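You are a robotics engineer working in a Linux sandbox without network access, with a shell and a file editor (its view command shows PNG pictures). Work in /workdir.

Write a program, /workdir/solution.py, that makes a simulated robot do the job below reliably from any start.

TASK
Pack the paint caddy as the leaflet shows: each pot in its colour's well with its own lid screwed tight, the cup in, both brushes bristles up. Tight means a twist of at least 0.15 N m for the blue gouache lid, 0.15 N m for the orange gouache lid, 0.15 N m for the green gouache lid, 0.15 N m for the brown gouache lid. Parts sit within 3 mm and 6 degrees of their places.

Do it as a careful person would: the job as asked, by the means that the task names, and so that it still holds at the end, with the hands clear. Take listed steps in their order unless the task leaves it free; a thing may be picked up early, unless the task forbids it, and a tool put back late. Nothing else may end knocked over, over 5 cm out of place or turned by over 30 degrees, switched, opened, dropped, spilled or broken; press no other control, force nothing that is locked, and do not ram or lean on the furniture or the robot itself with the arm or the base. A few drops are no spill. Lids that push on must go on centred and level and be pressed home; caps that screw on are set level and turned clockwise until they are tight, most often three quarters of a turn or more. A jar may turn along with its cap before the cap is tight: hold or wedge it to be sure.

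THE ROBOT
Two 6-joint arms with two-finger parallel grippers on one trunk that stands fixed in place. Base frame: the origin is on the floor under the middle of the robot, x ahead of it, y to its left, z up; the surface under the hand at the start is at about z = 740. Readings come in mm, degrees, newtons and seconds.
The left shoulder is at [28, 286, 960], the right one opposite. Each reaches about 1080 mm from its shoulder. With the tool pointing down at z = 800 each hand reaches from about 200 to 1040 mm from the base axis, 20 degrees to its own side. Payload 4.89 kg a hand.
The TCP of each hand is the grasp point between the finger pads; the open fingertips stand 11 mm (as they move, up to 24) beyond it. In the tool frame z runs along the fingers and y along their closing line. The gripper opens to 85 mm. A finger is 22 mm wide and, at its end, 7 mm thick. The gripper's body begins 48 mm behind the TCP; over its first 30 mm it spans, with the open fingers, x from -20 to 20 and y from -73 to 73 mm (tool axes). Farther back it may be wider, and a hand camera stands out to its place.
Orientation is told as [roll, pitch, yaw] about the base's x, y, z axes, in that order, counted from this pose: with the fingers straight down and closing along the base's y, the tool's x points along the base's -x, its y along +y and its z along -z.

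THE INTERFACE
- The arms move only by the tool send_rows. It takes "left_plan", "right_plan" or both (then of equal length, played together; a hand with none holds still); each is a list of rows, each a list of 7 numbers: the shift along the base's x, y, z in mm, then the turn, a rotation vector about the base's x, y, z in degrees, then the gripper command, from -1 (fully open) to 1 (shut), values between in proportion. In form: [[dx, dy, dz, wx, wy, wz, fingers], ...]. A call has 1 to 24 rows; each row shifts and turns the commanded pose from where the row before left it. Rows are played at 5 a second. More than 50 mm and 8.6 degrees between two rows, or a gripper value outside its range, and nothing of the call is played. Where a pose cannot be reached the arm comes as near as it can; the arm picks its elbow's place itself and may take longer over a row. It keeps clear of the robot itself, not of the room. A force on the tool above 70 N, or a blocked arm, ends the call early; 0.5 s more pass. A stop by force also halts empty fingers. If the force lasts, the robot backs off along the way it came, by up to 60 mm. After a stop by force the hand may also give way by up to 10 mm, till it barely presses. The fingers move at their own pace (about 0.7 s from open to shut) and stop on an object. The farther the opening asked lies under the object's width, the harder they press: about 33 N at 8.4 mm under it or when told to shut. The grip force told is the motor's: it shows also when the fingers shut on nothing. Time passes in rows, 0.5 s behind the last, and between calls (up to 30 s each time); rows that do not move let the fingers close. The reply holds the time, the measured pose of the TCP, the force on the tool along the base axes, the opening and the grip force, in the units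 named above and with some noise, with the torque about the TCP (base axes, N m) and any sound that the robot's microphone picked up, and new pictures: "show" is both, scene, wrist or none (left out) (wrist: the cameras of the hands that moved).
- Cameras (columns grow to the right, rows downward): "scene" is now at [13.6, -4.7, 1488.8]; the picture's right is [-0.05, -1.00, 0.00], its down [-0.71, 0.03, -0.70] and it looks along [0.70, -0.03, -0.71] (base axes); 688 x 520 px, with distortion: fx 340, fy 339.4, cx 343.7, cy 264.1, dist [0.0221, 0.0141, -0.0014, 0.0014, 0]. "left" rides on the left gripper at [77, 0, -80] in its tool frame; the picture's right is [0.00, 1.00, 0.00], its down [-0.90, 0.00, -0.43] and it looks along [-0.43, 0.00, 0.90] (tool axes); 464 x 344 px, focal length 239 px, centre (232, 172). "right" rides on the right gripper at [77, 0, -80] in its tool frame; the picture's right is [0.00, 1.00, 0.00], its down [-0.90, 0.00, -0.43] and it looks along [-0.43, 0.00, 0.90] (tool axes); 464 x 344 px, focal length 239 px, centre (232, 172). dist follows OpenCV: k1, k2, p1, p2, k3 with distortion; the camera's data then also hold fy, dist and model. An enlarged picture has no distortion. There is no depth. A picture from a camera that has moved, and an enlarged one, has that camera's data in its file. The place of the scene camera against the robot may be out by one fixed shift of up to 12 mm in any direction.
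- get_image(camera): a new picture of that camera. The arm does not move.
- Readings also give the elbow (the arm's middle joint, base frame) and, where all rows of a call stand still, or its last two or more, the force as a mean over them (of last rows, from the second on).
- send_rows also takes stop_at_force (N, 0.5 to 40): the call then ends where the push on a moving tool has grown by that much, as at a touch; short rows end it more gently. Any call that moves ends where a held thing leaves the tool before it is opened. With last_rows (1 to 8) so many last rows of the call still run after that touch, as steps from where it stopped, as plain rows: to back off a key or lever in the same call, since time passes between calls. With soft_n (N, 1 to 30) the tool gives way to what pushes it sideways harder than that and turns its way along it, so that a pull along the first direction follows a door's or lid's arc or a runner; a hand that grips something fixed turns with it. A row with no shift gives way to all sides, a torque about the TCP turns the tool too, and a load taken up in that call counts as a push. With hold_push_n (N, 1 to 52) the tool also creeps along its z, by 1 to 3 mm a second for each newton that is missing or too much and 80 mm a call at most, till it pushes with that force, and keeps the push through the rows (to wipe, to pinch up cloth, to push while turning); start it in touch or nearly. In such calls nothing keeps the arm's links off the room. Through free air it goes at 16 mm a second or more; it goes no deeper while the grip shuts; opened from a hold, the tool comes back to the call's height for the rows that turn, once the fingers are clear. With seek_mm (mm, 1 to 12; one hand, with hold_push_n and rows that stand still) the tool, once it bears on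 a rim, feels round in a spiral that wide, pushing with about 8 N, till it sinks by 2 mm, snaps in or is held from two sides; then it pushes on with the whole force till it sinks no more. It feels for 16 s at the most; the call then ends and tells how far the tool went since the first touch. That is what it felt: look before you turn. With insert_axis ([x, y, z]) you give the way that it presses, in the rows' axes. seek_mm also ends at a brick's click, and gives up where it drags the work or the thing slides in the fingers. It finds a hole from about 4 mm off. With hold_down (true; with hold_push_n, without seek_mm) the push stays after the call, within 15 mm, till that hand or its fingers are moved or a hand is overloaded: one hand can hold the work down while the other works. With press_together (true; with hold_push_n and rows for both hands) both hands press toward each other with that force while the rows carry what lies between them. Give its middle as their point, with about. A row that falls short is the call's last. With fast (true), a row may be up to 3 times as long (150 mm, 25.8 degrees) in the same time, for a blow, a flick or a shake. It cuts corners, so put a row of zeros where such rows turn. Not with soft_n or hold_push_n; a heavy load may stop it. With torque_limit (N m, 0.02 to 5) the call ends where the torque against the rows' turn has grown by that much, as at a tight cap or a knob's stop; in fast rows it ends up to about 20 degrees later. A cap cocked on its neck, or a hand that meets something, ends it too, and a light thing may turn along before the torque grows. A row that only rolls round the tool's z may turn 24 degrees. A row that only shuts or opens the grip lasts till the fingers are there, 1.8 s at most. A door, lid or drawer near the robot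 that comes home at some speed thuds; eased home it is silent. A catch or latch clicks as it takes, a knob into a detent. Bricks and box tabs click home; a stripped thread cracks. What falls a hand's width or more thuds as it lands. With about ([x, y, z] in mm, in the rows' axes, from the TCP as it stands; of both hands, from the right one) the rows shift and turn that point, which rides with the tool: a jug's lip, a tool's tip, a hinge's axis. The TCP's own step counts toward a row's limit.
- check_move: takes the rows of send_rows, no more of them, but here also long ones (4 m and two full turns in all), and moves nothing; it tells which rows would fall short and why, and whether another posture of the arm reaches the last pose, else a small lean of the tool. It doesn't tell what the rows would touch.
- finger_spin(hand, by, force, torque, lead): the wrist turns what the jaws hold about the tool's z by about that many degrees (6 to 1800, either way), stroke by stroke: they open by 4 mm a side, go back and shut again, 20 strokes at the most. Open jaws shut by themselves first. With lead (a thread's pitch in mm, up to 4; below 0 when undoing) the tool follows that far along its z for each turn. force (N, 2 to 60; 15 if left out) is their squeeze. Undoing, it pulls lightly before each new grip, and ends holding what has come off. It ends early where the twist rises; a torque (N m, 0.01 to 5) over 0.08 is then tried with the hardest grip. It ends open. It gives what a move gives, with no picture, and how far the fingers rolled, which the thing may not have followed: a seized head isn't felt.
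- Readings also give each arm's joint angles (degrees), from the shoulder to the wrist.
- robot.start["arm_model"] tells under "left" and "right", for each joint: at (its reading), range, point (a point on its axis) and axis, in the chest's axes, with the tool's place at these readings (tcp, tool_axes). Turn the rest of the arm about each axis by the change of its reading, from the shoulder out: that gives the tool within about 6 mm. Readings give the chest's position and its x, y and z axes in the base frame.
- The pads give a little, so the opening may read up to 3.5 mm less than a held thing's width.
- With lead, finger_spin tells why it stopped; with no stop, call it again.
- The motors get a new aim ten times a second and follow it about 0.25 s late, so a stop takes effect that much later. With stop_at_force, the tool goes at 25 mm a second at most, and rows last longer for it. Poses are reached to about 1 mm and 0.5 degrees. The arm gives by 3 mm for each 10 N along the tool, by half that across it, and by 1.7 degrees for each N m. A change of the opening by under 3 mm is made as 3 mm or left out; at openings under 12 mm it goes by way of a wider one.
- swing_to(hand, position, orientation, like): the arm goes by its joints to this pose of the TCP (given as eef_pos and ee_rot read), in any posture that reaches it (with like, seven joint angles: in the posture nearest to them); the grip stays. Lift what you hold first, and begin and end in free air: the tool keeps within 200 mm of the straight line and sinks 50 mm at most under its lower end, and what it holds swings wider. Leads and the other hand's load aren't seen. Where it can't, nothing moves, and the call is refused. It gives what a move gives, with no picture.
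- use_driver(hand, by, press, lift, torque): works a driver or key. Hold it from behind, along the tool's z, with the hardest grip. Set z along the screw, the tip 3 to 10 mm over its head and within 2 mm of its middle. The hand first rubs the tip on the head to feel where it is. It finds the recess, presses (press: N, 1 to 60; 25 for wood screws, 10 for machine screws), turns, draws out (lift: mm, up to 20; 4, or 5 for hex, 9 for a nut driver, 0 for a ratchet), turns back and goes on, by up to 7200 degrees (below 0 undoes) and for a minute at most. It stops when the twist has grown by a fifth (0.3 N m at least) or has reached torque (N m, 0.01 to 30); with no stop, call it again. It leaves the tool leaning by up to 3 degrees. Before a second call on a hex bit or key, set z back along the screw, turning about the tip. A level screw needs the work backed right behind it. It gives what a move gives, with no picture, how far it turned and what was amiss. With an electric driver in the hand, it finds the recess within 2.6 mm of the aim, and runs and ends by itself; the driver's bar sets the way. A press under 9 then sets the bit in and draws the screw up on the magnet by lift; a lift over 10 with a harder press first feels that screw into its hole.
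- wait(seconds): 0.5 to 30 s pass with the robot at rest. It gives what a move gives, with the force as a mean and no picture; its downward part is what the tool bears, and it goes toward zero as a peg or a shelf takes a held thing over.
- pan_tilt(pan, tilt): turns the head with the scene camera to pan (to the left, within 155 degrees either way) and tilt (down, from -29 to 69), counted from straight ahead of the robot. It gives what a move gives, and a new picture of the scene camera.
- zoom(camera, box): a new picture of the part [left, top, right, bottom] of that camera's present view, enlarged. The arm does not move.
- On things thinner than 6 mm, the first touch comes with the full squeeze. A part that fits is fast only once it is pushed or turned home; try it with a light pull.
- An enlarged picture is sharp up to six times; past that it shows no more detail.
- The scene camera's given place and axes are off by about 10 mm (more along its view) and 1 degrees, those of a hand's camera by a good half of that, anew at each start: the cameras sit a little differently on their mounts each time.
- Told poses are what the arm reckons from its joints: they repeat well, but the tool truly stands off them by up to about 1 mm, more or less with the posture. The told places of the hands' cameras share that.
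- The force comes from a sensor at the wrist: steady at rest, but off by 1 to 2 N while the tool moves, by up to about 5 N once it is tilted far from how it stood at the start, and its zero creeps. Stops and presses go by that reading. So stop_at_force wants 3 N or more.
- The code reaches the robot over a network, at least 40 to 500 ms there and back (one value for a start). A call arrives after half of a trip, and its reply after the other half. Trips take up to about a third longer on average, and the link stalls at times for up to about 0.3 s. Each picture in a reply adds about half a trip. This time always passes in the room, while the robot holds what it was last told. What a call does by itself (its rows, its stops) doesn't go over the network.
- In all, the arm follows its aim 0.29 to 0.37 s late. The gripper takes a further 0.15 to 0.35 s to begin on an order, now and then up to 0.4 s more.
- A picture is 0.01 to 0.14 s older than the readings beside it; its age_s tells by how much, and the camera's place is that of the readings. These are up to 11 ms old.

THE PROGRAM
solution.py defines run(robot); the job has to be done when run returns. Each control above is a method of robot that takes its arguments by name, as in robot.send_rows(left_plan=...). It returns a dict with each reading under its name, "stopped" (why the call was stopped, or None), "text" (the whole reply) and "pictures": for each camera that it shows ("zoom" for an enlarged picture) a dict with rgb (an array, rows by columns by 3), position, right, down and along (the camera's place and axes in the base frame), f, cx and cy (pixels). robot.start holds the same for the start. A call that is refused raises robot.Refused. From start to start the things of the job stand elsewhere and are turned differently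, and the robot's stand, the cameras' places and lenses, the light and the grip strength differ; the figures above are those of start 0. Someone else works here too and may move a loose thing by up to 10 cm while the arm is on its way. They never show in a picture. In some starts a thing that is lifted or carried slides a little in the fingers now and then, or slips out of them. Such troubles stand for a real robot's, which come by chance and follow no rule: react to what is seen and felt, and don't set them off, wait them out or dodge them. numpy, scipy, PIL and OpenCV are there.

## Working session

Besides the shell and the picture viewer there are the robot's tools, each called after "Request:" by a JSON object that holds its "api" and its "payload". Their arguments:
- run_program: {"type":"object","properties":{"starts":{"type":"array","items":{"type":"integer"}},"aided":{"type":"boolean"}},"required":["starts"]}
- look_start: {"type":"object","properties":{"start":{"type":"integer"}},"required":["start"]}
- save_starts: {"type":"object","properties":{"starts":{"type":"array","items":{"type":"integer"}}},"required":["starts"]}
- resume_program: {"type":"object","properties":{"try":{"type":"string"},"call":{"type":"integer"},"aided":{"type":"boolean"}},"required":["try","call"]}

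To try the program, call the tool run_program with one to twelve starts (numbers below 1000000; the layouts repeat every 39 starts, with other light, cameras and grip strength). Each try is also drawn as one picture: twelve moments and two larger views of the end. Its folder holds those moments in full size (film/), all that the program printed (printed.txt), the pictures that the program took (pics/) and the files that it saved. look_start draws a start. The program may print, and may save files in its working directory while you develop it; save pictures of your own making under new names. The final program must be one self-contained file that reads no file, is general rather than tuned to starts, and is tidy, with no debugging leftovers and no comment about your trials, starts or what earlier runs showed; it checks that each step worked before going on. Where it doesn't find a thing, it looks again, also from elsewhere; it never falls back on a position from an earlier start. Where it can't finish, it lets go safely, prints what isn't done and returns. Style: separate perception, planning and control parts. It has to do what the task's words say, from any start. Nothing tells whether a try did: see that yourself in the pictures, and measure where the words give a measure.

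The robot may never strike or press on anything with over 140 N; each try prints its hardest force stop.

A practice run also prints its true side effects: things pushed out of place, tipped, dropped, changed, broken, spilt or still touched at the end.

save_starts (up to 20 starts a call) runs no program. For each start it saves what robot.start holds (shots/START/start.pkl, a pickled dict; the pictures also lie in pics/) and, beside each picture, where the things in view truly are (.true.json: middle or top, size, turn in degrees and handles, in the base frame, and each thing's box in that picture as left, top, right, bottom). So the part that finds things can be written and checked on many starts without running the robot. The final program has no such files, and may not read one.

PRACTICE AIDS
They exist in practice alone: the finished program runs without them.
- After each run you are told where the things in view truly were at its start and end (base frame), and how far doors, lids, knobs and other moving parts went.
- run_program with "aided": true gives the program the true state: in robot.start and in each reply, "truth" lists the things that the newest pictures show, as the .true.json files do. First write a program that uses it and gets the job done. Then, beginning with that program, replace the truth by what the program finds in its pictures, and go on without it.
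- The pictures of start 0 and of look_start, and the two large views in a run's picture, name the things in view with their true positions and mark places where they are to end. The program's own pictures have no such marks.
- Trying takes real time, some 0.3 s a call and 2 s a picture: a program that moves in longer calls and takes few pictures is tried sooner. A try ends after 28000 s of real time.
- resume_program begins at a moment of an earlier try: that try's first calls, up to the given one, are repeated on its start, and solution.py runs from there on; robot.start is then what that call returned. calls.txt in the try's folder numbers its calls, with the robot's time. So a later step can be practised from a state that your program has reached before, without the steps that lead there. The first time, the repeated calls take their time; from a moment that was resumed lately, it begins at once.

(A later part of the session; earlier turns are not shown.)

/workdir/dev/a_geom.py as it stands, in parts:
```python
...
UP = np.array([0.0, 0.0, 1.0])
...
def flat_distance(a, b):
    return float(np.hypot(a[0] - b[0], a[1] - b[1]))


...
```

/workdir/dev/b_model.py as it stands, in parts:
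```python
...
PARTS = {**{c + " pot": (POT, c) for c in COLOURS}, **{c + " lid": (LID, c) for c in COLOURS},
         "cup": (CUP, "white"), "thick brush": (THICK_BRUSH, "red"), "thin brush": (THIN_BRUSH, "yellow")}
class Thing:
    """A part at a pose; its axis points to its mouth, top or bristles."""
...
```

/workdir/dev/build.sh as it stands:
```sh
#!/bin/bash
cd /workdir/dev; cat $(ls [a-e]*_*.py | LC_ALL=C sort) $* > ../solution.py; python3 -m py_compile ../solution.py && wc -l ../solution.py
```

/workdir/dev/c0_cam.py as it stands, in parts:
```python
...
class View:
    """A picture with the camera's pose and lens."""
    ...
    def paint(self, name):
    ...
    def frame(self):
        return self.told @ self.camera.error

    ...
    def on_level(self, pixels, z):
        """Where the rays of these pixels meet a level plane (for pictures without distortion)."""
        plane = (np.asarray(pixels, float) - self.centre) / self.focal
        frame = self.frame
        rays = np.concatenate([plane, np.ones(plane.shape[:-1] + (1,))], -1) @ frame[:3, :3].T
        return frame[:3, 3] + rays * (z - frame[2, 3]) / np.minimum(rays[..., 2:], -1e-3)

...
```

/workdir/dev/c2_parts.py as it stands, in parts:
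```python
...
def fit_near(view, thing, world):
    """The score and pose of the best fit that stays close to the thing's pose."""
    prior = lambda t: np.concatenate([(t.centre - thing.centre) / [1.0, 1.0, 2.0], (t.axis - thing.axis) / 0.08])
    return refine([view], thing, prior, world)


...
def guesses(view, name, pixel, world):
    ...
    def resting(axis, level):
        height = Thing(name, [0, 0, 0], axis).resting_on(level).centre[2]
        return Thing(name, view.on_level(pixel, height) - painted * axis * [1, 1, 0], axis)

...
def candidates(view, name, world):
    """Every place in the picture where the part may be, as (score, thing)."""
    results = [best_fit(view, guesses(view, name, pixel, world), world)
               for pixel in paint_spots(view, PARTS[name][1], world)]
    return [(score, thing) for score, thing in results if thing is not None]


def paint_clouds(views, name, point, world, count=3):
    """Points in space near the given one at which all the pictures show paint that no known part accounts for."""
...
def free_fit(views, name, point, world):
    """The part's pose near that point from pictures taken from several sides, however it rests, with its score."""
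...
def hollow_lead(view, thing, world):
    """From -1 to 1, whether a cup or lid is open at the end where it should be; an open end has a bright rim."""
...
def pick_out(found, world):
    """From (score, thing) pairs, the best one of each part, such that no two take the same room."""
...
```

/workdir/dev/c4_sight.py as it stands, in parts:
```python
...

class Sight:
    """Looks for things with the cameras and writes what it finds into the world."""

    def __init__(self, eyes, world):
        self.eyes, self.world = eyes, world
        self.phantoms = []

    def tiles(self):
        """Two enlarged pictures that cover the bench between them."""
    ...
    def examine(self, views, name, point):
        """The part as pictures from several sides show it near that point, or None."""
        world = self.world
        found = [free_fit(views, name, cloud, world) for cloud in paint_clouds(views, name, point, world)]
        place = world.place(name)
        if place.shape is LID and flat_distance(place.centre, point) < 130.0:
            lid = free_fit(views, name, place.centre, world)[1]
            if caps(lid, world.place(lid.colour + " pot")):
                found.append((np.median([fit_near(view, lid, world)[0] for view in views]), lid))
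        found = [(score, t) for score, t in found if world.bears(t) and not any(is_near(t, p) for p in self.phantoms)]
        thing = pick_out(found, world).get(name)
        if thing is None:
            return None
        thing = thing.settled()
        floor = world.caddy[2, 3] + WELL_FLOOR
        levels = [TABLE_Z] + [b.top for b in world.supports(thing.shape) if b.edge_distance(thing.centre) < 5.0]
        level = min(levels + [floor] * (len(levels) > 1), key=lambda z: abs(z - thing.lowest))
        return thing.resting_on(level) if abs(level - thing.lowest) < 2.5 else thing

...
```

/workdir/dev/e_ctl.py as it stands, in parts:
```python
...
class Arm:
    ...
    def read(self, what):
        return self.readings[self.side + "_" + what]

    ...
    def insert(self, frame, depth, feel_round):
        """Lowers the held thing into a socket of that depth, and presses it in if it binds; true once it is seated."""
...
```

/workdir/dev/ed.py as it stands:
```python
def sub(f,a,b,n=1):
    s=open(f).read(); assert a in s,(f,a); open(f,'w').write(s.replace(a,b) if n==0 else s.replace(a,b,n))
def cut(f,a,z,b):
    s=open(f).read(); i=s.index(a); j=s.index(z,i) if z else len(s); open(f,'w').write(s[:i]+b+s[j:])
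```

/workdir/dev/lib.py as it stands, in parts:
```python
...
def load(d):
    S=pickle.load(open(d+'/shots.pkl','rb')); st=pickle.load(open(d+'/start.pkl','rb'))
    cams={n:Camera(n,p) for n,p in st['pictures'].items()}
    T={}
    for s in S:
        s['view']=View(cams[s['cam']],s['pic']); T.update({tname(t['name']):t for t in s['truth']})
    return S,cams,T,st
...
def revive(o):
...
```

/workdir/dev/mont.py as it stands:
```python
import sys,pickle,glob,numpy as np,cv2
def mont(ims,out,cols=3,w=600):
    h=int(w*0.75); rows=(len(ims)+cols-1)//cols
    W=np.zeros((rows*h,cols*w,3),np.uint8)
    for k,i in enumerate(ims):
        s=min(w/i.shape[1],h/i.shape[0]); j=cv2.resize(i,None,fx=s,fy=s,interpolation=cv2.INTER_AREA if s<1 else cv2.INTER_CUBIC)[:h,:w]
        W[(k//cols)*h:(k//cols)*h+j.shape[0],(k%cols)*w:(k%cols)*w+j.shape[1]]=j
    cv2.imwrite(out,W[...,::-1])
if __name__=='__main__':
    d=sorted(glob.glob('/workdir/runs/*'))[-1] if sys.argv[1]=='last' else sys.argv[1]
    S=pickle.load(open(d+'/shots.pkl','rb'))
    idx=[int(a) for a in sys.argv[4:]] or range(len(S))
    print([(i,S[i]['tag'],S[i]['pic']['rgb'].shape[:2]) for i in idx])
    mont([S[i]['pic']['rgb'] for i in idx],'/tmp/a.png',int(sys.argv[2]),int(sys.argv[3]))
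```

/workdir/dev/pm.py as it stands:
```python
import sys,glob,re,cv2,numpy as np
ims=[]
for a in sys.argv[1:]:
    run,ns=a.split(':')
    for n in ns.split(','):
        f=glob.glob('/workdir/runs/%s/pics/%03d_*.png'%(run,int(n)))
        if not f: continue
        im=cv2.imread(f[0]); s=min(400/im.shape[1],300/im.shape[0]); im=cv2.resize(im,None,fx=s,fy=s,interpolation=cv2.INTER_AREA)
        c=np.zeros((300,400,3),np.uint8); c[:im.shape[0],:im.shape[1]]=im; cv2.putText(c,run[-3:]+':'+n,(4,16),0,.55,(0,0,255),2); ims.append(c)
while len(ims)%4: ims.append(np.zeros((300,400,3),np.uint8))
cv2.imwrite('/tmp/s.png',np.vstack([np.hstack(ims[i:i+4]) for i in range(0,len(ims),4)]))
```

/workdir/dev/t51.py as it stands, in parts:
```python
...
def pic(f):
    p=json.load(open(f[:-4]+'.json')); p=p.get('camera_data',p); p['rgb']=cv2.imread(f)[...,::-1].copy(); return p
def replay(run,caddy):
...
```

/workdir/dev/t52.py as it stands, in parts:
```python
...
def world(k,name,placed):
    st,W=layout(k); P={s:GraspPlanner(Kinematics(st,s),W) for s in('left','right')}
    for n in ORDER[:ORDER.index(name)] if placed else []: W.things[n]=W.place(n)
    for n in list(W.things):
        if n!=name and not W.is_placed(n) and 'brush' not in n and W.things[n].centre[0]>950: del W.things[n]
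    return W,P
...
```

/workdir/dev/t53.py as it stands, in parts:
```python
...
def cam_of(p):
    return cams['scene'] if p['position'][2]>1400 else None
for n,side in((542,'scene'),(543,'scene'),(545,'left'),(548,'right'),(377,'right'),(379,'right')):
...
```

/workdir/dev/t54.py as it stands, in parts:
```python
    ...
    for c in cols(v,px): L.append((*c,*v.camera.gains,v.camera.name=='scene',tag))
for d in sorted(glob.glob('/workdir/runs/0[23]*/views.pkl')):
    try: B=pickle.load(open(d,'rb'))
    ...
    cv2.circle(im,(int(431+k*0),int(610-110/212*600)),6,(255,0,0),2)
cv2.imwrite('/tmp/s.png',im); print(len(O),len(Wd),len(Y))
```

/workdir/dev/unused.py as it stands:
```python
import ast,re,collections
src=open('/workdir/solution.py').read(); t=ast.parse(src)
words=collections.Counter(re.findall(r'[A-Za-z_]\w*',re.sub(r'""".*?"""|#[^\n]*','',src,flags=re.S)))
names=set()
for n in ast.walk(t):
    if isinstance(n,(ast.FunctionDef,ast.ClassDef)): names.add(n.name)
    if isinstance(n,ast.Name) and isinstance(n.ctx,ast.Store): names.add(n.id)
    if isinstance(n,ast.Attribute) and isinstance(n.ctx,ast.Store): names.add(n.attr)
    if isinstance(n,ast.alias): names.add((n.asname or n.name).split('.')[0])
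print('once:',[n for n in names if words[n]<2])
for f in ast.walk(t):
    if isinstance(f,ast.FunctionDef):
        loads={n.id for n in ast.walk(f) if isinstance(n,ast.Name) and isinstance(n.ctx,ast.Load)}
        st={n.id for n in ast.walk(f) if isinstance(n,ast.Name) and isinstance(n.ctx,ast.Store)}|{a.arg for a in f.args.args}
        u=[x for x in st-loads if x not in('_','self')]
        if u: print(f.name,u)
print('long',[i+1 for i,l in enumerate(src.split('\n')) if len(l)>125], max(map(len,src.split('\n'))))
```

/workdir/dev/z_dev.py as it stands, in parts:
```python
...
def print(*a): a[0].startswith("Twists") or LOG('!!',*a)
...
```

```bash
cd /workdir/dev; cat > t56.py <<'E'
from t51 import *
cams,W,F=replay('040_start498',(787,-104,-96))
print({n:c.gains for n,c in cams.items()}, W.caddy[:3,3], [ (b.frame[:2,3],b.top) for b in W.boards] )
def V(n):
    f=glob.glob('/workdir/runs/040_start498/pics/%03d_*.png'%n)[0]; nm=f.split('_')[-1][:-4]
    return f,nm
ims=[]
cup=Thing('cup',[845,77,775],UP)
vs=[]
for n,c in((356,'scene'),(359,'left'),(362,'left'),(702,None),(726,'scene'),(728,'left'),(731,'left')):
    f,nm=V(n)
    if c is None:
        p=pic(f); c=min(('left','right'),key=lambda s:0); print(f,p['position'])
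    v=View(cams[c],pic(f)); vs.append(v)
    if n<720:
        s,t=fit_near(v,cup,W); print(n,s,t.centre,hollow_lead(v,t,W),[(round(s,2),t.centre,t.tilt) for s,t in candidates(v,'cup',W)])
    ims.append(cv2.resize(np.dstack([v.paint('white')*255]*3).astype(np.uint8),(400,300)))
ims.append(ims[0]*0)
cv2.imwrite('/tmp/s.png',np.vstack([np.hstack(ims[:4]),np.hstack(ims[4:])]))
pt=np.array([845,77,765.])
cl=paint_clouds(vs[:3],'cup',pt,W); print(cl)
for c in cl:
    s,t=free_fit(vs[:3],'cup',c,W); print(s,t.centre,t.axis)
E
OMP_NUM_THREADS=1 timeout 500 python3 t56.py
```

```text
{'left': array([0.98, 1.  , 1.03], dtype=float32), 'right': array([1.01, 1.  , 1.01], dtype=float32), 'scene': array([1.01, 1.  , 1.  ], dtype=float32)} [ 787.45 -103.58  740.  ] [(array([816., 180.]), 752.0), (array([ 824., -408.]), 752.0)]
356 0.6477116090823913 [844.49  78.12 775.3 ] 0.43887295792670883 [(0.61, array([844.37,  78.09, 775.1 ]), 0.04183908116990117), (0.47, array([749.69, -21.36, 783.39]), 0.09460127104030379)]
359 0.6916863041726676 [844.48  78.03 775.26] 0.43174313711626366 [(0.74, array([844.74,  78.7 , 775.26]), 0.14656190197358498), (0.32, array([ 921.64, -327.21,  773.96]), 89.99011406867383)]
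362 0.6643640222602902 [844.3   80.13 768.84] 0.8048566848035154 [(0.88, array([833.08, -29.22, 768.88]), 0.01968641845196941), (0.76, array([845.27,  78.74, 775.19]), 0.06458915801221736), (0.47, array([668.48, 119.38, 773.99]), 89.9950218086557), (0.39, array([927.19, 277.64, 774.97]), 0.014593395235882732), (0.42, array([636.06, 120.39, 763.05]), 0.03413434739449793), (0.33, array([585.26, 144.82, 761.99]), 89.99624880588493), (0.35, array([963.65, 398.61, 761.99]), 89.99912097600559)]
/workdir/runs/040_start498/pics/702_zoom.png [776.6, 77.2, 935.7]
702 0.8781828055077833 [845.28  77.98 774.56] 0.8559265793367573 [(0.88, array([845.2 ,  78.  , 774.77]), 0.01302412665710607)]
[array([845.,  77., 796.]), array([975.,  57., 821.]), array([830., -18., 766.])]
0.36837662100155266 [843.68  79.38 774.95] [ 0.17 -0.21  0.96]
0.3425988931971992 [982.86  39.11 832.72] [0.75 0.14 0.65]
0.6070334159078682 [834.44 -29.1  776.59] [-0.02  0.01 -1.  ]
```

```bash
cd /workdir/dev; grep -n "def is_plain" -B2 -A10 b_model.py; grep -n "def settled" -A14 b_model.py;  grep -n "def search_points" -A25 d_plan.py; grep -n "def viewpoints" -A22 d_plan.py; sed -n '305,320p;636,672p' ../runs/040_start498/calls.txt | cut -c1-160
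```

```text
54-
55-    @property
56:    def is_plain(self):
57-        """Whether it rests as such a part mostly does: a brush lying, anything else upright."""
58-        return abs(self.tilt - 90.0 * (self.shape.kind == "brush")) < 3.0
59-
60-    @property
61-    def lowest(self):
62-        sine = np.hypot(self.axis[0], self.axis[1])
63-        return float(self.centre[2] - self.shape.half * abs(self.axis[2]) - self.shape.radius * sine)
64-
65-    def resting_on(self, level):
66-        return Thing(self.name, self.centre + (level - self.lowest) * UP, self.axis)
73:    def settled(self):
74-        """The thing with its axis made plumb or level where it nearly is."""
75-        if abs(self.axis[2]) > 0.997:
76-            return Thing(self.name, self.centre, UP * self.axis[2])
77-        return Thing(self.name, self.centre, self.axis * [1, 1, abs(self.axis[2]) > 0.05])
78-
79-    def circle(self, radius, height, count):
80-        first, second = across(self.axis)
81-        angles = np.linspace(0.0, 2 * np.pi, count, endpoint=False)[:, None]
82-        return self.centre + height * self.axis + radius * (np.cos(angles) * first + np.sin(angles) * second)
83-
84-    def surface(self, count=12):
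85-        heights = np.linspace(-self.shape.half, self.shape.half, int(self.shape.half / 12) + 2)
86-        return np.vstack([self.circle(self.shape.radius, h, count) for h in heights])
87-
325:def search_points(world, hints):
326-    """Points on the table to look at for a lost part: the hints, then the rest, from near them outward."""
327-    grid = [np.array([x, y, TABLE_Z]) for x in np.arange(world.front_edge + 110.0, world.leaflet_foot[0], 190.0)
328-            for y in np.arange(world.right_wall + 130.0, 600.0, 200.0)]
329-    last = hints[-1] if hints else world.caddy[:3, 3]
330-    return hints + sorted(grid, key=lambda point: flat_distance(point, last))
331-
332-
333-def rests(world, thing, upright):
334-    """Poses on free spots in which the thing can be left for a while.
335-
336-    A brush is turned as little as may be: lying across, it would roll toward the table's edge."""
337-    axes = [UP] if upright else [heading(a) for a in (180, 140, 220, 100, 260, 50, 310, 0)]
338-    poses = [Thing(thing.name, spot, axis).resting_on(spot[2]) for spot in free_spots(world, thing) for axis in axes]
339-    if thing.shape.kind == "brush":
340-        poses.sort(key=lambda t: flat_distance(t.centre, thing.centre) + 1.5 * angle_between(t.axis, thing.axis)
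341-                   + 250.0 * abs(t.axis[1]))
342-    return poses
343-
344-
345-def cheapest(planners, thing, goal, final):
346-    moves = [p.transfer(side, thing, goal, leans_for(thing, goal, final)) for side, p in planners.items()]
347-    return min([m for m in moves if m], key=lambda m: m.cost, default=None)
348-
349-
350-def plan_move(planners, world, thing):
310:def viewpoints(planners, point, distance=230.0):
311-    """Two (side, pose) pairs from which hand cameras see the point from well apart, and aside from the head's view."""
312-    options = [(side, p.viewpoint(point, distance, yaw, lean, spread=0))
313-               for side, p in planners.items() for yaw in range(-180, 180, 30) for lean in (0.0, 20.0)]
314-    options = [(side, frame, frame[:3, :3] @ HAND_CAMERA[:3, 2]) for side, frame in options if frame is not None]
315-    head = unit(point - HEAD)
316-
317-    def worth(pair):
318-        (side, _, first), (other, _, second) = pair
319-        apart = [min(angle_between(a, b), 60.0) for a, b in ((first, second), (first, head), (second, head))]
320-        return 2.0 * apart[0] + 0.5 * sum(apart[1:]) + 8.0 * (side == other) - 40.0 * max(first[2], second[2], -0.8)
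321-
322-    return [option[:2] for option in max(combinations(options, 2), key=worth, default=())]
323-
324-
325-def search_points(world, hints):
326-    """Points on the table to look at for a lost part: the hints, then the rest, from near them outward."""
327-    grid = [np.array([x, y, TABLE_Z]) for x in np.arange(world.front_edge + 110.0, world.leaflet_foot[0], 190.0)
328-            for y in np.arange(world.right_wall + 130.0, 600.0, 200.0)]
329-    last = hints[-1] if hints else world.caddy[:3, 3]
330-    return hints + sorted(grid, key=lambda point: flat_distance(point, last))
331-
332-
305 642.8 s send_rows
306 644.5 s send_rows
307 646.2 s send_rows
308 650.2 s send_rows
309 650.2 s zoom
310 650.5 s zoom
311 650.6 s zoom
312 651.0 s zoom
313 655.4 s send_rows
314 655.5 s get_image
315 661.1 s send_rows
316 663.6 s send_rows
317 663.7 s get_image
318 675.9 s send_rows
319 676.0 s zoom
320 680.4 s send_rows
636 1660.1 s send_rows
637 1661.0 s send_rows
638 1661.1 s get_image
639 1673.3 s send_rows
640 1677.5 s send_rows
641 1677.5 s zoom
642 1678.5 s send_rows
643 1681.7 s send_rows
644 1683.6 s send_rows
645 1685.1 s send_rows
646 1690.7 s send_rows
647 1692.0 s send_rows
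648 1692.1 s get_image
649 1696.1 s send_rows
650 1698.4 s send_rows
651 1700.1 s send_rows
652 1701.8 s send_rows
653 1708.7 s send_rows
654 1709.6 s send_rows
655 1715.2 s send_rows
656 1716.1 s send_rows
657 1716.2 s zoom
658 1721.9 s send_rows
659 1723.0 s send_rows
660 1723.1 s zoom
661 1723.4 s zoom
662 1723.5 s zoom
663 1723.9 s zoom
664 1724.2 s zoom
665 1729.2 s send_rows
666 1729.3 s get_image
667 1734.9 s send_rows
668 1738.2 s send_rows
669 1738.3 s get_image
670 1748.4 s send_rows
671 1752.2 s send_rows
672 1752.2 s zoom
```

```bash
cd /workdir/dev; cat > t56.py <<'E'
from t51 import *
cams,W,F=replay('040_start498',(787,-104,-96))
def V(n,c):
    f=glob.glob('/workdir/runs/040_start498/pics/%03d_*.png'%n)[0]; p=pic(f)
    if c is None: print(n,p['position'],p['along']); c='left' if p['position'][2]<1300 else 'scene'
    return View(cams[c],p)
for n in list(range(33,44))+[524,528,529,530,719,725,726,734]:
    try: v=V(n,None)
    except IndexError: continue
    print('  ',[(round(s,2),t.centre,round(t.tilt),round(hollow_lead(v,t,W),2)) for s,t in candidates(v,'cup',W) if s>.3])
E
OMP_NUM_THREADS=1 timeout 500 python3 t56.py; python3 pm.py 040_start498:41,42,43,524,529,719,734,745
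```

```text
33 [14.6, -14.0, 1491.6] [0.7123, -0.0992, -0.6948]
   [(0.44, array([ 622.66, -193.6 ,  763.01]), 0, -0.14)]
34 [14.6, -14.0, 1491.6] [0.7123, -0.0992, -0.6948]
   [(0.64, array([844.47,  78.15, 775.08]), 0, 0.43), (0.41, array([ 623.21, -193.39,  761.97]), 90, 0.11)]
36 [14.6, -14.0, 1491.6] [0.7123, -0.0992, -0.6948]
   [(0.53, array([845.94,  78.17, 775.07]), 0, 0.26)]
37 [14.6, -14.0, 1491.6] [0.7123, -0.0992, -0.6948]
   [(0.46, array([ 623.32, -192.93,  761.98]), 90, 0.13)]
38 [14.6, -14.0, 1491.6] [0.7123, -0.0992, -0.6948]
   []
39 [14.6, -14.0, 1491.6] [0.7123, -0.0992, -0.6948]
   [(0.44, array([ 622.03, -192.95,  763.01]), 0, -0.32)]
40 [14.6, -14.0, 1491.6] [0.7123, -0.0992, -0.6948]
   [(0.44, array([ 623.1 , -189.96,  762.99]), 0, -0.29)]
41 [14.6, -14.0, 1491.6] [0.7123, -0.0992, -0.6948]
   [(0.64, array([844.52,  78.1 , 775.06]), 0, 0.43), (0.48, array([609.88, 133.73, 763.02]), 0, -0.12)]
42 [14.6, -14.0, 1491.6] [0.7123, -0.0992, -0.6948]
   [(0.64, array([844.53,  78.07, 775.06]), 0, 0.43)]
43 [14.6, -14.0, 1491.6] [0.7123, -0.0992, -0.6948]
   [(0.58, array([898.97,  81.12, 774.  ]), 90, 0.34), (0.44, array([ 621.95, -192.83,  763.01]), 0, -0.23), (0.49, array([609.89, 133.76, 763.02]), 0, -0.15)]
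524 [776.0, 72.5, 934.7] [0.4315, 0.0374, -0.9013]
   [(0.87, array([845.28,  77.82, 774.68]), 0, 0.85)]
528 [14.6, -14.0, 1491.6] [0.7123, -0.0992, -0.6948]
   []
529 [14.6, -14.0, 1491.6] [0.7123, -0.0992, -0.6948]
   [(0.63, array([844.6 ,  78.06, 775.07]), 0, 0.43), (0.47, array([753.  , -21.79, 782.25]), 90, -0.41)]
530 [14.6, -14.0, 1491.6] [0.7123, -0.0992, -0.6948]
   [(0.63, array([844.4,  78.1, 775.1]), 0, 0.43), (0.48, array([750.67, -21.36, 783.34]), 0, -0.45)]
719 [494.5, 7.5, 930.2] [0.3355, -0.0006, -0.9421]
   [(0.63, array([553.69,   2.72, 762.84]), 0, 0.77)]
725 [14.6, -14.0, 1491.6] [0.7123, -0.0992, -0.6948]
   [(0.88, array([562.26,   7.33, 763.04]), 0, 0.64)]
726 [14.6, -14.0, 1491.6] [0.7123, -0.0992, -0.6948]
   [(0.89, array([562.29,   7.32, 763.04]), 0, 0.64)]
734 [496.2, -29.8, 932.8] [0.3697, 0.217, -0.9034]
   [(0.49, array([565.67,  16.88, 763.18]), 0, 0.82)]
```

View /tmp/s.png

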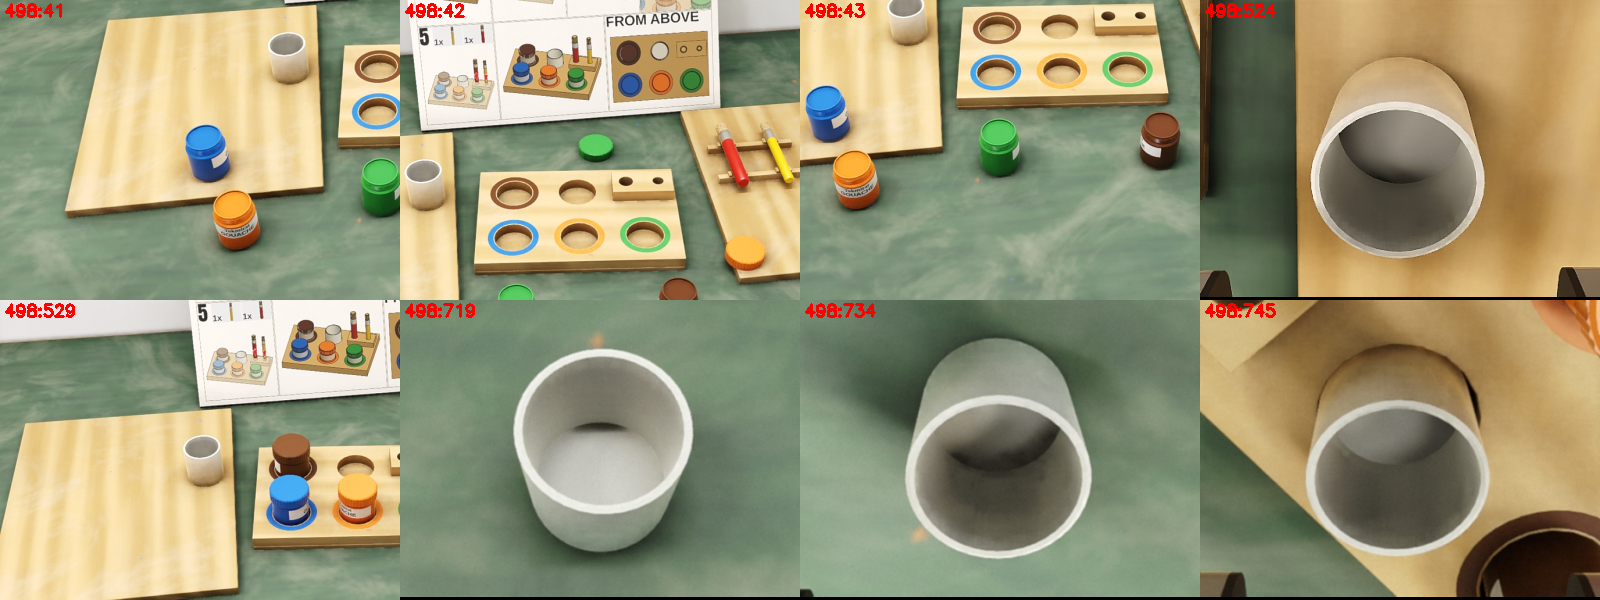

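```bash
cd /workdir/dev; cat z_dev.py; grep -n "def revive" -A22 lib.py; python3 - <<'E'
import pickle,glob,collections
C=collections.Counter()
for d in sorted(glob.glob('/workdir/runs/*/views.pkl')):
    try:
        for b in pickle.load(open(d,'rb')):
            r=pickle.loads(b); 
            if r['tag'] not in('is_at','look','held','socket'): C[(d.split('/')[3][:3],r['tag'])]+=1
    except Exception as e: print(d,e)
print(C)
E
grep -ln "examine" t*.py
```

```text
import pickle, time, traceback
def _tn(n): return n.replace(' gouache','').replace(' stencil','').replace('white brush ','')
class Tap:
    def __init__(s,r): s.r=r; s.T={}; s.clock=0; s.verbose=False; s.note(r.start)
    def note(s,rep):
        s.T.update({_tn(t['name']):t for t in rep.get('truth') or []}); s.clock=rep.get('clock',s.clock)
    def __getattr__(s,k):
        f=getattr(s.r,k)
        if not callable(f) or k=='Refused': return f
        def g(**a):
            rep=f(**a); s.note(rep); s.last=rep; s.n=s.__dict__.get('n',0)+1
            if rep.get('stopped') and 'stop_at_force' not in a and 'torque_limit' not in a: LOG('   STOP',rep['stopped'][:120])
            if 'seek_mm' in a: LOG('   seek:',[l for l in rep['text'].split('\n') if 'felt' in l or 'seek' in l or 'sank' in l][:2] or rep['text'][:200])
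            for l in rep.get('text','').split('\n'):
                if any(w in l for w in('thud','crack','heard','sound')): LOG('   SOUND',l[:100])
            return rep
        return g
TAP=None; LINES=[]; SHOTS=[]
def LOG(*a):
    LINES.append('%4d %4.0f '%(TAP.__dict__.get('n',0),TAP.clock)+' '.join(np.array2string(np.round(x,1),separator=' ',suppress_small=True) if isinstance(x,np.ndarray) else '%.2f'%x if isinstance(x,float) else str(x) for x in a))
def err(t):
    if t is None: return 'None'
    q=TAP.T.get(t.name)
    return np.append(t.centre-q['centre'],[t.tilt,q['tilt']]) if q else np.append(t.centre,t.tilt)
def hook(cls,name,after):
    f=getattr(cls,name)
    def g(self,*a,**k):
        r=f(self,*a,**k); after(self,r,*a,**k); return r
    setattr(cls,name,g)
def plain(o):
    if isinstance(o,Camera): return {'__c':'Camera','name':o.name,'error':o.error,'gains':o.gains}
    if isinstance(o,Thing): return {'__c':'Thing','name':o.name,'centre':o.centre.copy(),'axis':o.axis.copy()}
    if isinstance(o,View): return {'__c':'View',**{k:plain(v) for k,v in o.__dict__.items() if k not in('tone','maps')}}
    if isinstance(o,(World,Box,HandState)): return {'__c':type(o).__name__,**{k:plain(v) for k,v in o.__dict__.items()}}
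    if isinstance(o,dict): return {k:plain(v) for k,v in o.items()}
    if isinstance(o,(list,tuple)): return [plain(v) for v in o]
    return o
def keep(tag,self,view,**k):
    SHOTS.append(pickle.dumps(plain(dict(tag=tag,n=TAP.n,view=view,world=self.world,T=TAP.T,**k))))
_last=[None]; _score=[0]; _refine=refine
def refine(*a,**k):
    r=_refine(*a,**k); _score[0]=r[0]; return r
hook(Eyes,'close_up',lambda s,r,*a:_last.__setitem__(0,r))
hook(Sight,'closer_look',lambda s,r,arm,t:(LOG('look',t.name,arm.side[0],err(r)),keep('look',s,_last[0],thing=t,seen=r)))
hook(Sight,'is_at',lambda s,r,t,arm=None:(LOG('is_at',t.name,arm.side[0] if arm else 's',err(r),'score %.2f'%_score[0]),keep('is_at',s,_last[0],thing=t,seen=r)))
hook(Sight,'held',lambda s,r,v,tool,load:(LOG('held',err(r),'slip',np.append(r.centre-load.moved(tool).centre,angle_between(r.axis,load.moved(tool).axis)) if r else ''),keep('held',s,v,thing=load.moved(tool),seen=r)))
hook(Sight,'examine',lambda s,r,views,n,p:(LOG('examine',n,err(r)),[keep('examine',s,v,name=n,point=p,thing=r,seen=r) for v in views]))
hook(Sight,'socket',lambda s,r,v,n:LOG('socket',r.centre-s.world.place(n).centre if r else None))
hook(Sight,'survey',lambda s,r,names,tiles:names and LOG('survey',names if len(names)<9 else 'all','missing',[n for n in names if n not in s.world.things],*[(n,err(t).round(0).tolist()) for n,t in s.world.things.items() if n in names and (n not in TAP.T or np.abs(err(t)[:3]).max()>3.5)]))
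hook(Arm,'pick',lambda s,r,t,g,o:LOG('picked',t.name,'w %.1f f %.0f lean %.0f'%(s.opening,s.read('finger_force'),180-angle_between(s.load.axis,UP))))
hook(Arm,'lower',lambda s,r,f,a:LOG('lower short %.1f'%r,'F',s.force-s.idle_force))
hook(Arm,'insert',lambda s,r,f,d,**k:LOG('insert',r,(s.pose-f)[:3,3]))
hook(Arm,'twist',lambda s,r,c,sw,p,t,pace:LOG('twist %.0f/%.0f push %.0f'%(r[0],sw,p),'torque' in r[1],r[1][-70:-40] if 'torque' not in r[1] else '','z %.1f'%s.pose[2,3],s.force-s.idle_force,'T %.2f'%s.read('wrist_torque')[2]))
hook(Job,'calibrate',lambda s,r:LOG('caddy',s.world.caddy[:2,3],yaw_of(s.world.caddy)))
_print=print
def print(*a): a[0].startswith("Twists") or LOG('!!',*a)
_run=run
def run(robot):
    global TAP
    TAP=Tap(robot)
    try: _run(TAP)
    except Exception: LOG(traceback.format_exc()[-400:]); _print(LINES[-1][-150:])
    finally:
        open('log.txt','w').write('\n'.join(LINES)+'\n'); pickle.dump(SHOTS,open('views.pkl','wb'))
        _print(sum('!! T' in l for l in LINES),'troubles;',LINES[-1][-80:],'clock %.0f calls %d'%(TAP.clock,TAP.n))
54:def revive(o):
55-    if isinstance(o,dict):
56-        d={k:revive(v) for k,v in o.items() if k!='__c'}
57-        if '__c' not in o: return d
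58-        c=globals()[o['__c']]
59-        if c is Thing: return Thing(d['name'],d['centre'],d['axis'])
60-        x=c.__new__(c); x.__dict__.update(d)
61-        if c is View: x.tone=np.sqrt(x.rgb.astype(np.float32)/255+0.02); x.maps={}
62-        return x
63-    if isinstance(o,list): return [revive(v) for v in o]
64-    return o
65-def shots(run):
66-    d=sorted(glob.glob("/workdir/runs/%s*"%run))[0]
67-    return [revive(pickle.loads(b)) for b in pickle.load(open(d+'/views.pkl','rb'))]
68-def sheet(S,path,cols=4,w=460):
69-    ims=[]
70-    for s in S:
71-        v=s['view']; k=w/v.size[0]
72-        im=draw(v,[s['seen']] if s.get('seen') else [],k,s['world'])
73-        if s.get('thing') and not s.get('seen'):
74-            for p in Contour(v,s['thing'],40).pixels: cv2.circle(im,(int(p[0]*k),int(p[1]*k)),1,(255,0,0),-1)
75-        im=cv2.resize(im,(w,int(w*.75))); cv2.putText(im,'%d %s %s'%(s['n'],s['tag'],s['thing'].name if s.get('thing') else ''),(3,14),0,.5,(255,255,0),1); ims.append(im)
76-    while len(ims)%cols: ims.append(np.zeros_like(ims[0]))
Counter({('017', 'examine'): 48, ('033', 'examine'): 33, ('020', 'examine'): 30, ('039', 'examine'): 18, ('021', 'examine'): 9, ('038', 'examine'): 6, ('024', 'examine'): 3})
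t24.py
t28.py
t32.py
t33.py
t34.py
t35.py
t49.py
```

```bash
cd /workdir/dev; cp c4_sight.py /tmp/c4_old.py; python3 - <<'E'
import sys; sys.path.insert(0,'.')
from ed import *
sub('c4_sight.py','''        found = [free_fit(views, name, cloud, world) for cloud in paint_clouds(views, name, point, world)]
        place = world.place(name)
''','''        spots, place = paint_clouds(views, name, point, world), world.place(name)
        resting = pick_out(candidates(views[0], name, world), world).get(name)
        if resting is not None:
            spots.append(resting.centre + resting.shape.painted_middle * resting.axis)
        found = [free_fit(views, name, spot, world) for spot in spots]
''')
sub('c4_sight.py','''"""The part as pictures from several sides show it near that point, or None."""''','''"""The part as pictures from several sides, the head's first, show it near that point; or None."""''')
E
grep -n "profile\[\[0, -1\]" *.py | grep -v "^t"; sed -n 1,52p b_model.py
```

```text
c2_parts.py:172:    painted = shape.profile[[0, -1], 1].mean()
c2_parts.py:206:    low, high = brush.shape.profile[[0, -1], 1]
c2_parts.py:215:    return Thing(thing.name, thing.centre + thing.shape.profile[[0, -1], 1].sum() * thing.axis, -thing.axis)
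c2_parts.py:292:        thing = Thing(name, point - shape.profile[[0, -1], 1].mean() * axis, axis)


# ======================================================================================
# Model of the things
# ======================================================================================

TABLE_Z = 740.0
BOARD_SIZE = (320.0, 270.0, 12.0)
RAIL_SIZE, STOP_SIZE, RAIL_OFFSETS = (8.0, 62.0, 10.0), (8.0, 24.0, 16.0), (-33.0, 27.0)
LEAFLET_WIDTH, LEAFLET_SLOPE = 420.0, 0.35
COLOURS = ("brown", "blue", "orange", "green")

# The caddy's frame: origin under its middle, x along its front row of wells, y to the back row.
CADDY_SIZE = (244.0, 160.0, 20.3)
WELL_FLOOR, PLAY = 6.0, 0.6
RING_RADII = (23.5, 29.7)
WELLS = {"blue": (-78.0, -39.0), "orange": (0.0, -39.0), "green": (78.0, -39.0),
         "brown": (-78.0, 39.0), "cup": (0.0, 39.0)}
BLOCK_MIDDLE, BLOCK_SIZE = (80.5, 39.0), (75.0, 38.0, 36.0)
HOLES = {"thick brush": (60.0, 39.0), "thin brush": (100.0, 39.0)}


class Shape:
    """A solid of revolution; the profile of its painted part is (radius, height from its middle) pairs."""

    def __init__(self, kind, radius, half, profile):
        self.kind, self.radius, self.half, self.profile = kind, radius, half, np.array(profile, float)


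POT = Shape("pot", 21.0, 25.0, [(19.2, -25.0), (21.0, -22.0), (20.9, 13.0), (18.5, 25.0)])
LID = Shape("lid", 23.0, 6.5, [(22.7, -6.5), (22.8, 5.1), (21.3, 6.3)])
CUP = Shape("cup", 22.0, 23.0, [(20.3, -23.3), (22.0, -20.5), (22.1, 23.0)])
THICK_BRUSH = Shape("brush", 8.0, 58.0, [(6.6, -57.6), (7.4, -56.0), (8.0, 22.0)])
THIN_BRUSH = Shape("brush", 6.0, 58.0, [(4.9, -57.6), (5.5, -56.0), (6.0, 22.0)])
LID_SINK, LID_TRAVEL = 3.0, 4.0

PARTS = {**{c + " pot": (POT, c) for c in COLOURS}, **{c + " lid": (LID, c) for c in COLOURS},
         "cup": (CUP, "white"), "thick brush": (THICK_BRUSH, "red"), "thin brush": (THIN_BRUSH, "yellow")}


class Thing:
    """A part at a pose; its axis points to its mouth, top or bristles."""

    def __init__(self, name, centre, axis):
        self.name, self.centre, self.axis = name, np.array(centre, float), unit(axis)
        self.shape, self.colour = PARTS[name]

    def moved(self, frame):
        return Thing(self.name, apply(frame, self.centre), frame[:3, :3] @ self.axis)

    @property
    def tilt(self):
```

```bash
cd /workdir/dev; python3 - <<'E'
import sys; sys.path.insert(0,'.')
from ed import *
sub('b_model.py','''        self.kind, self.radius, self.half, self.profile = kind, radius, half, np.array(profile, float)
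''','''        self.kind, self.radius, self.half, self.profile = kind, radius, half, np.array(profile, float)
        self.painted_middle = self.profile[[0, -1], 1].mean()
''')
sub('c2_parts.py','''    painted = shape.profile[[0, -1], 1].mean()
''','')
sub('c2_parts.py','view.on_level(pixel, height) - painted * axis','view.on_level(pixel, height) - shape.painted_middle * axis')
sub('c2_parts.py','thing.centre + thing.shape.profile[[0, -1], 1].sum() * thing.axis','thing.centre + 2 * thing.shape.painted_middle * thing.axis')
sub('c2_parts.py','point - shape.profile[[0, -1], 1].mean() * axis','point - shape.painted_middle * axis')
E
cat > t57.py <<'E'
import lib,time
from lib import *
from t51 import replay,pic
src=open('/tmp/c4_old.py').read().replace('class Sight','class OldSight'); exec(src,lib.__dict__); Old=lib.OldSight
part=int(sys.argv[1])
if part==0:
    cams,W,F=replay('040_start498',(787,-104,-96))
    for n in PARTS:
        if n.endswith(('pot','lid')): W.things[n]=W.place(n)
    vs=[View(cams[c],pic(glob.glob('/workdir/runs/040_start498/pics/%03d_*.png'%n)[0])) for n,c in((356,'scene'),(359,'left'),(362,'left'))]
    for C in(Old,Sight):
        t=C(None,W).examine(vs,'cup',np.array([845,77,765.])); print('498',t and (t.centre,t.tilt))
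k=0
for d in sorted(glob.glob('/workdir/runs/0[23]*/views.pkl')):
    R=[pickle.loads(b) for b in pickle.load(open(d,'rb'))]; R=[r for r in R if r['tag']=='examine']
    for n in sorted({r['n'] for r in R}):
        k+=1
        if k%2!=part: continue
        S=[revive(r) for r in R if r['n']==n]; s=S[0]; W=s['world']; q=s['T'].get(s['name']); out=[]
        for C in(Old,Sight):
            t0=time.time()
            try: t=C(None,W).examine([x['view'] for x in S],s['name'],s['point'])
            except AttributeError as e: t=None; print(e)
            out.append(('None' if t is None else '%.1f tilt %.0f'%(np.linalg.norm(t.centre-q['centre']),t.tilt))+' %.0fs'%(time.time()-t0))
        print(d.split('/')[3],n,s['name'],'true tilt',q['tilt'],'dist %.0f'%flat_distance(s['point'],np.array(q['centre'])),out,flush=True)
E
(OMP_NUM_THREADS=1 timeout 560 python3 t57.py 0 > /tmp/a0.txt 2>&1 &  OMP_NUM_THREADS=1 timeout 560 python3 t57.py 1 > /tmp/a1.txt 2>&1; wait); cat /tmp/a0.txt /tmp/a1.txt
```

```text
498 None
498 (array([844.94,  78.48, 775.  ]), 0.0)
020_start107 84 blue pot true tilt 90 dist 2 ['2.1 tilt 90 3s', '2.1 tilt 90 7s']
020_start107 225 blue lid true tilt 30 dist 2 ['1.7 tilt 31 3s', '1.7 tilt 31 7s']
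020_start80 389 thick brush true tilt 90 dist 1 ['0.6 tilt 90 6s', '0.6 tilt 90 13s']
020_start81 122 green pot true tilt 90 dist 2 ['0.9 tilt 90 7s', '0.9 tilt 90 11s']
020_start89 292 cup true tilt 90 dist 1 ['1.5 tilt 93 7s', '1.5 tilt 93 11s']
021_start17 237 orange lid true tilt 90 dist 197 ['0.8 tilt 90 11s', '0.8 tilt 90 10s']
024_start6 205 orange lid true tilt 27 dist 1 ['0.8 tilt 26 3s', '0.8 tilt 26 7s']
033_start208 219 orange lid true tilt 29 dist 1 ['0.8 tilt 30 7s', '0.8 tilt 30 11s']
033_start208 440 thin brush true tilt 90 dist 2 ['1.4 tilt 90 6s', '1.4 tilt 90 13s']
033_start211 124 brown pot true tilt 66 dist 13 ['0.7 tilt 67 10s', '0.7 tilt 67 14s']
033_start331 54 brown pot true tilt 0 dist 0 ['1.9 tilt 0 10s', '1.9 tilt 0 14s']
033_start331 227 orange lid true tilt 27 dist 3 ['1.3 tilt 25 3s', '1.3 tilt 25 7s']
038_start438 240 orange lid true tilt 0 dist 1 ['1.0 tilt 0 10s', '1.0 tilt 0 14s']
039_start27 103 orange pot true tilt 0 dist 2 ['1.5 tilt 0 3s', '1.6 tilt 0 7s']
039_start9 131 orange pot true tilt 90 dist 3 ['1.4 tilt 90 3s', '1.4 tilt 90 8s']
039_start9 292 brown lid true tilt 0 dist 0 ['0.9 tilt 0 14s', '0.9 tilt 0 17s']
020_start107 64 blue pot true tilt 90 dist 2 ['2.1 tilt 90 10s', '2.2 tilt 90 14s']
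020_start107 168 brown lid true tilt 24 dist 3 ['1.0 tilt 23 4s', '1.0 tilt 23 7s']
020_start80 60 blue pot true tilt 90 dist 1 ['0.9 tilt 90 4s', '0.9 tilt 90 7s']
020_start81 98 orange pot true tilt 0 dist 1 ['0.9 tilt 6 3s', '1.4 tilt 0 7s']
020_start81 434 thin brush true tilt 90 dist 1 ['0.9 tilt 90 6s', '0.9 tilt 90 13s']
021_start17 69 blue pot true tilt 0 dist 1 ['1.0 tilt 0 7s', '1.0 tilt 0 10s']
021_start17 244 orange lid true tilt 90 dist 1 ['0.6 tilt 90 7s', '0.6 tilt 90 7s']
033_start208 104 green pot true tilt 0 dist 1 ['1.1 tilt 0 3s', '1.1 tilt 0 7s']
033_start208 384 thin brush true tilt 90 dist 2 ['0.9 tilt 90 6s', '0.9 tilt 90 14s']
033_start211 58 brown pot true tilt 66 dist 12 ['5.8 tilt 46 10s', '0.7 tilt 67 14s']
033_start313 289 cup true tilt 0 dist 1 ['0.9 tilt 0 7s', '0.9 tilt 0 10s']
033_start331 171 blue lid true tilt 18 dist 2 ['1.4 tilt 18 10s', '1.4 tilt 18 14s']
033_start364 203 orange lid true tilt 29 dist 2 ['0.8 tilt 30 7s', '0.8 tilt 30 10s']
038_start438 289 green lid true tilt 29 dist 4 ['1.1 tilt 29 3s', '1.1 tilt 29 7s']
039_start9 77 blue pot true tilt 90 dist 2 ['1.6 tilt 90 10s', '1.6 tilt 90 15s']
039_start9 285 brown lid true tilt 0 dist 61 ['0.6 tilt 0 14s', '0.6 tilt 0 18s']
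039_start9 420 green lid true tilt 29 dist 1 ['0.7 tilt 28 3s', '0.7 tilt 28 7s']
```

```bash
cd /workdir/dev; ./build.sh; python3 unused.py; cp ../solution.py v4_clean.txt; grep -n "open(\|pickle\|truth\|import " ../solution.py
```

```text
2310 ../solution.py
once: []
long [] 125
11:from collections import namedtuple
12:from contextlib import suppress
13:from functools import lru_cache
14:from itertools import chain, combinations, islice, product
16:import cv2
17:import numpy as np
18:from scipy import ndimage
19:from scipy.optimize import least_squares
20:from scipy.spatial.transform import Rotation, Slerp
```

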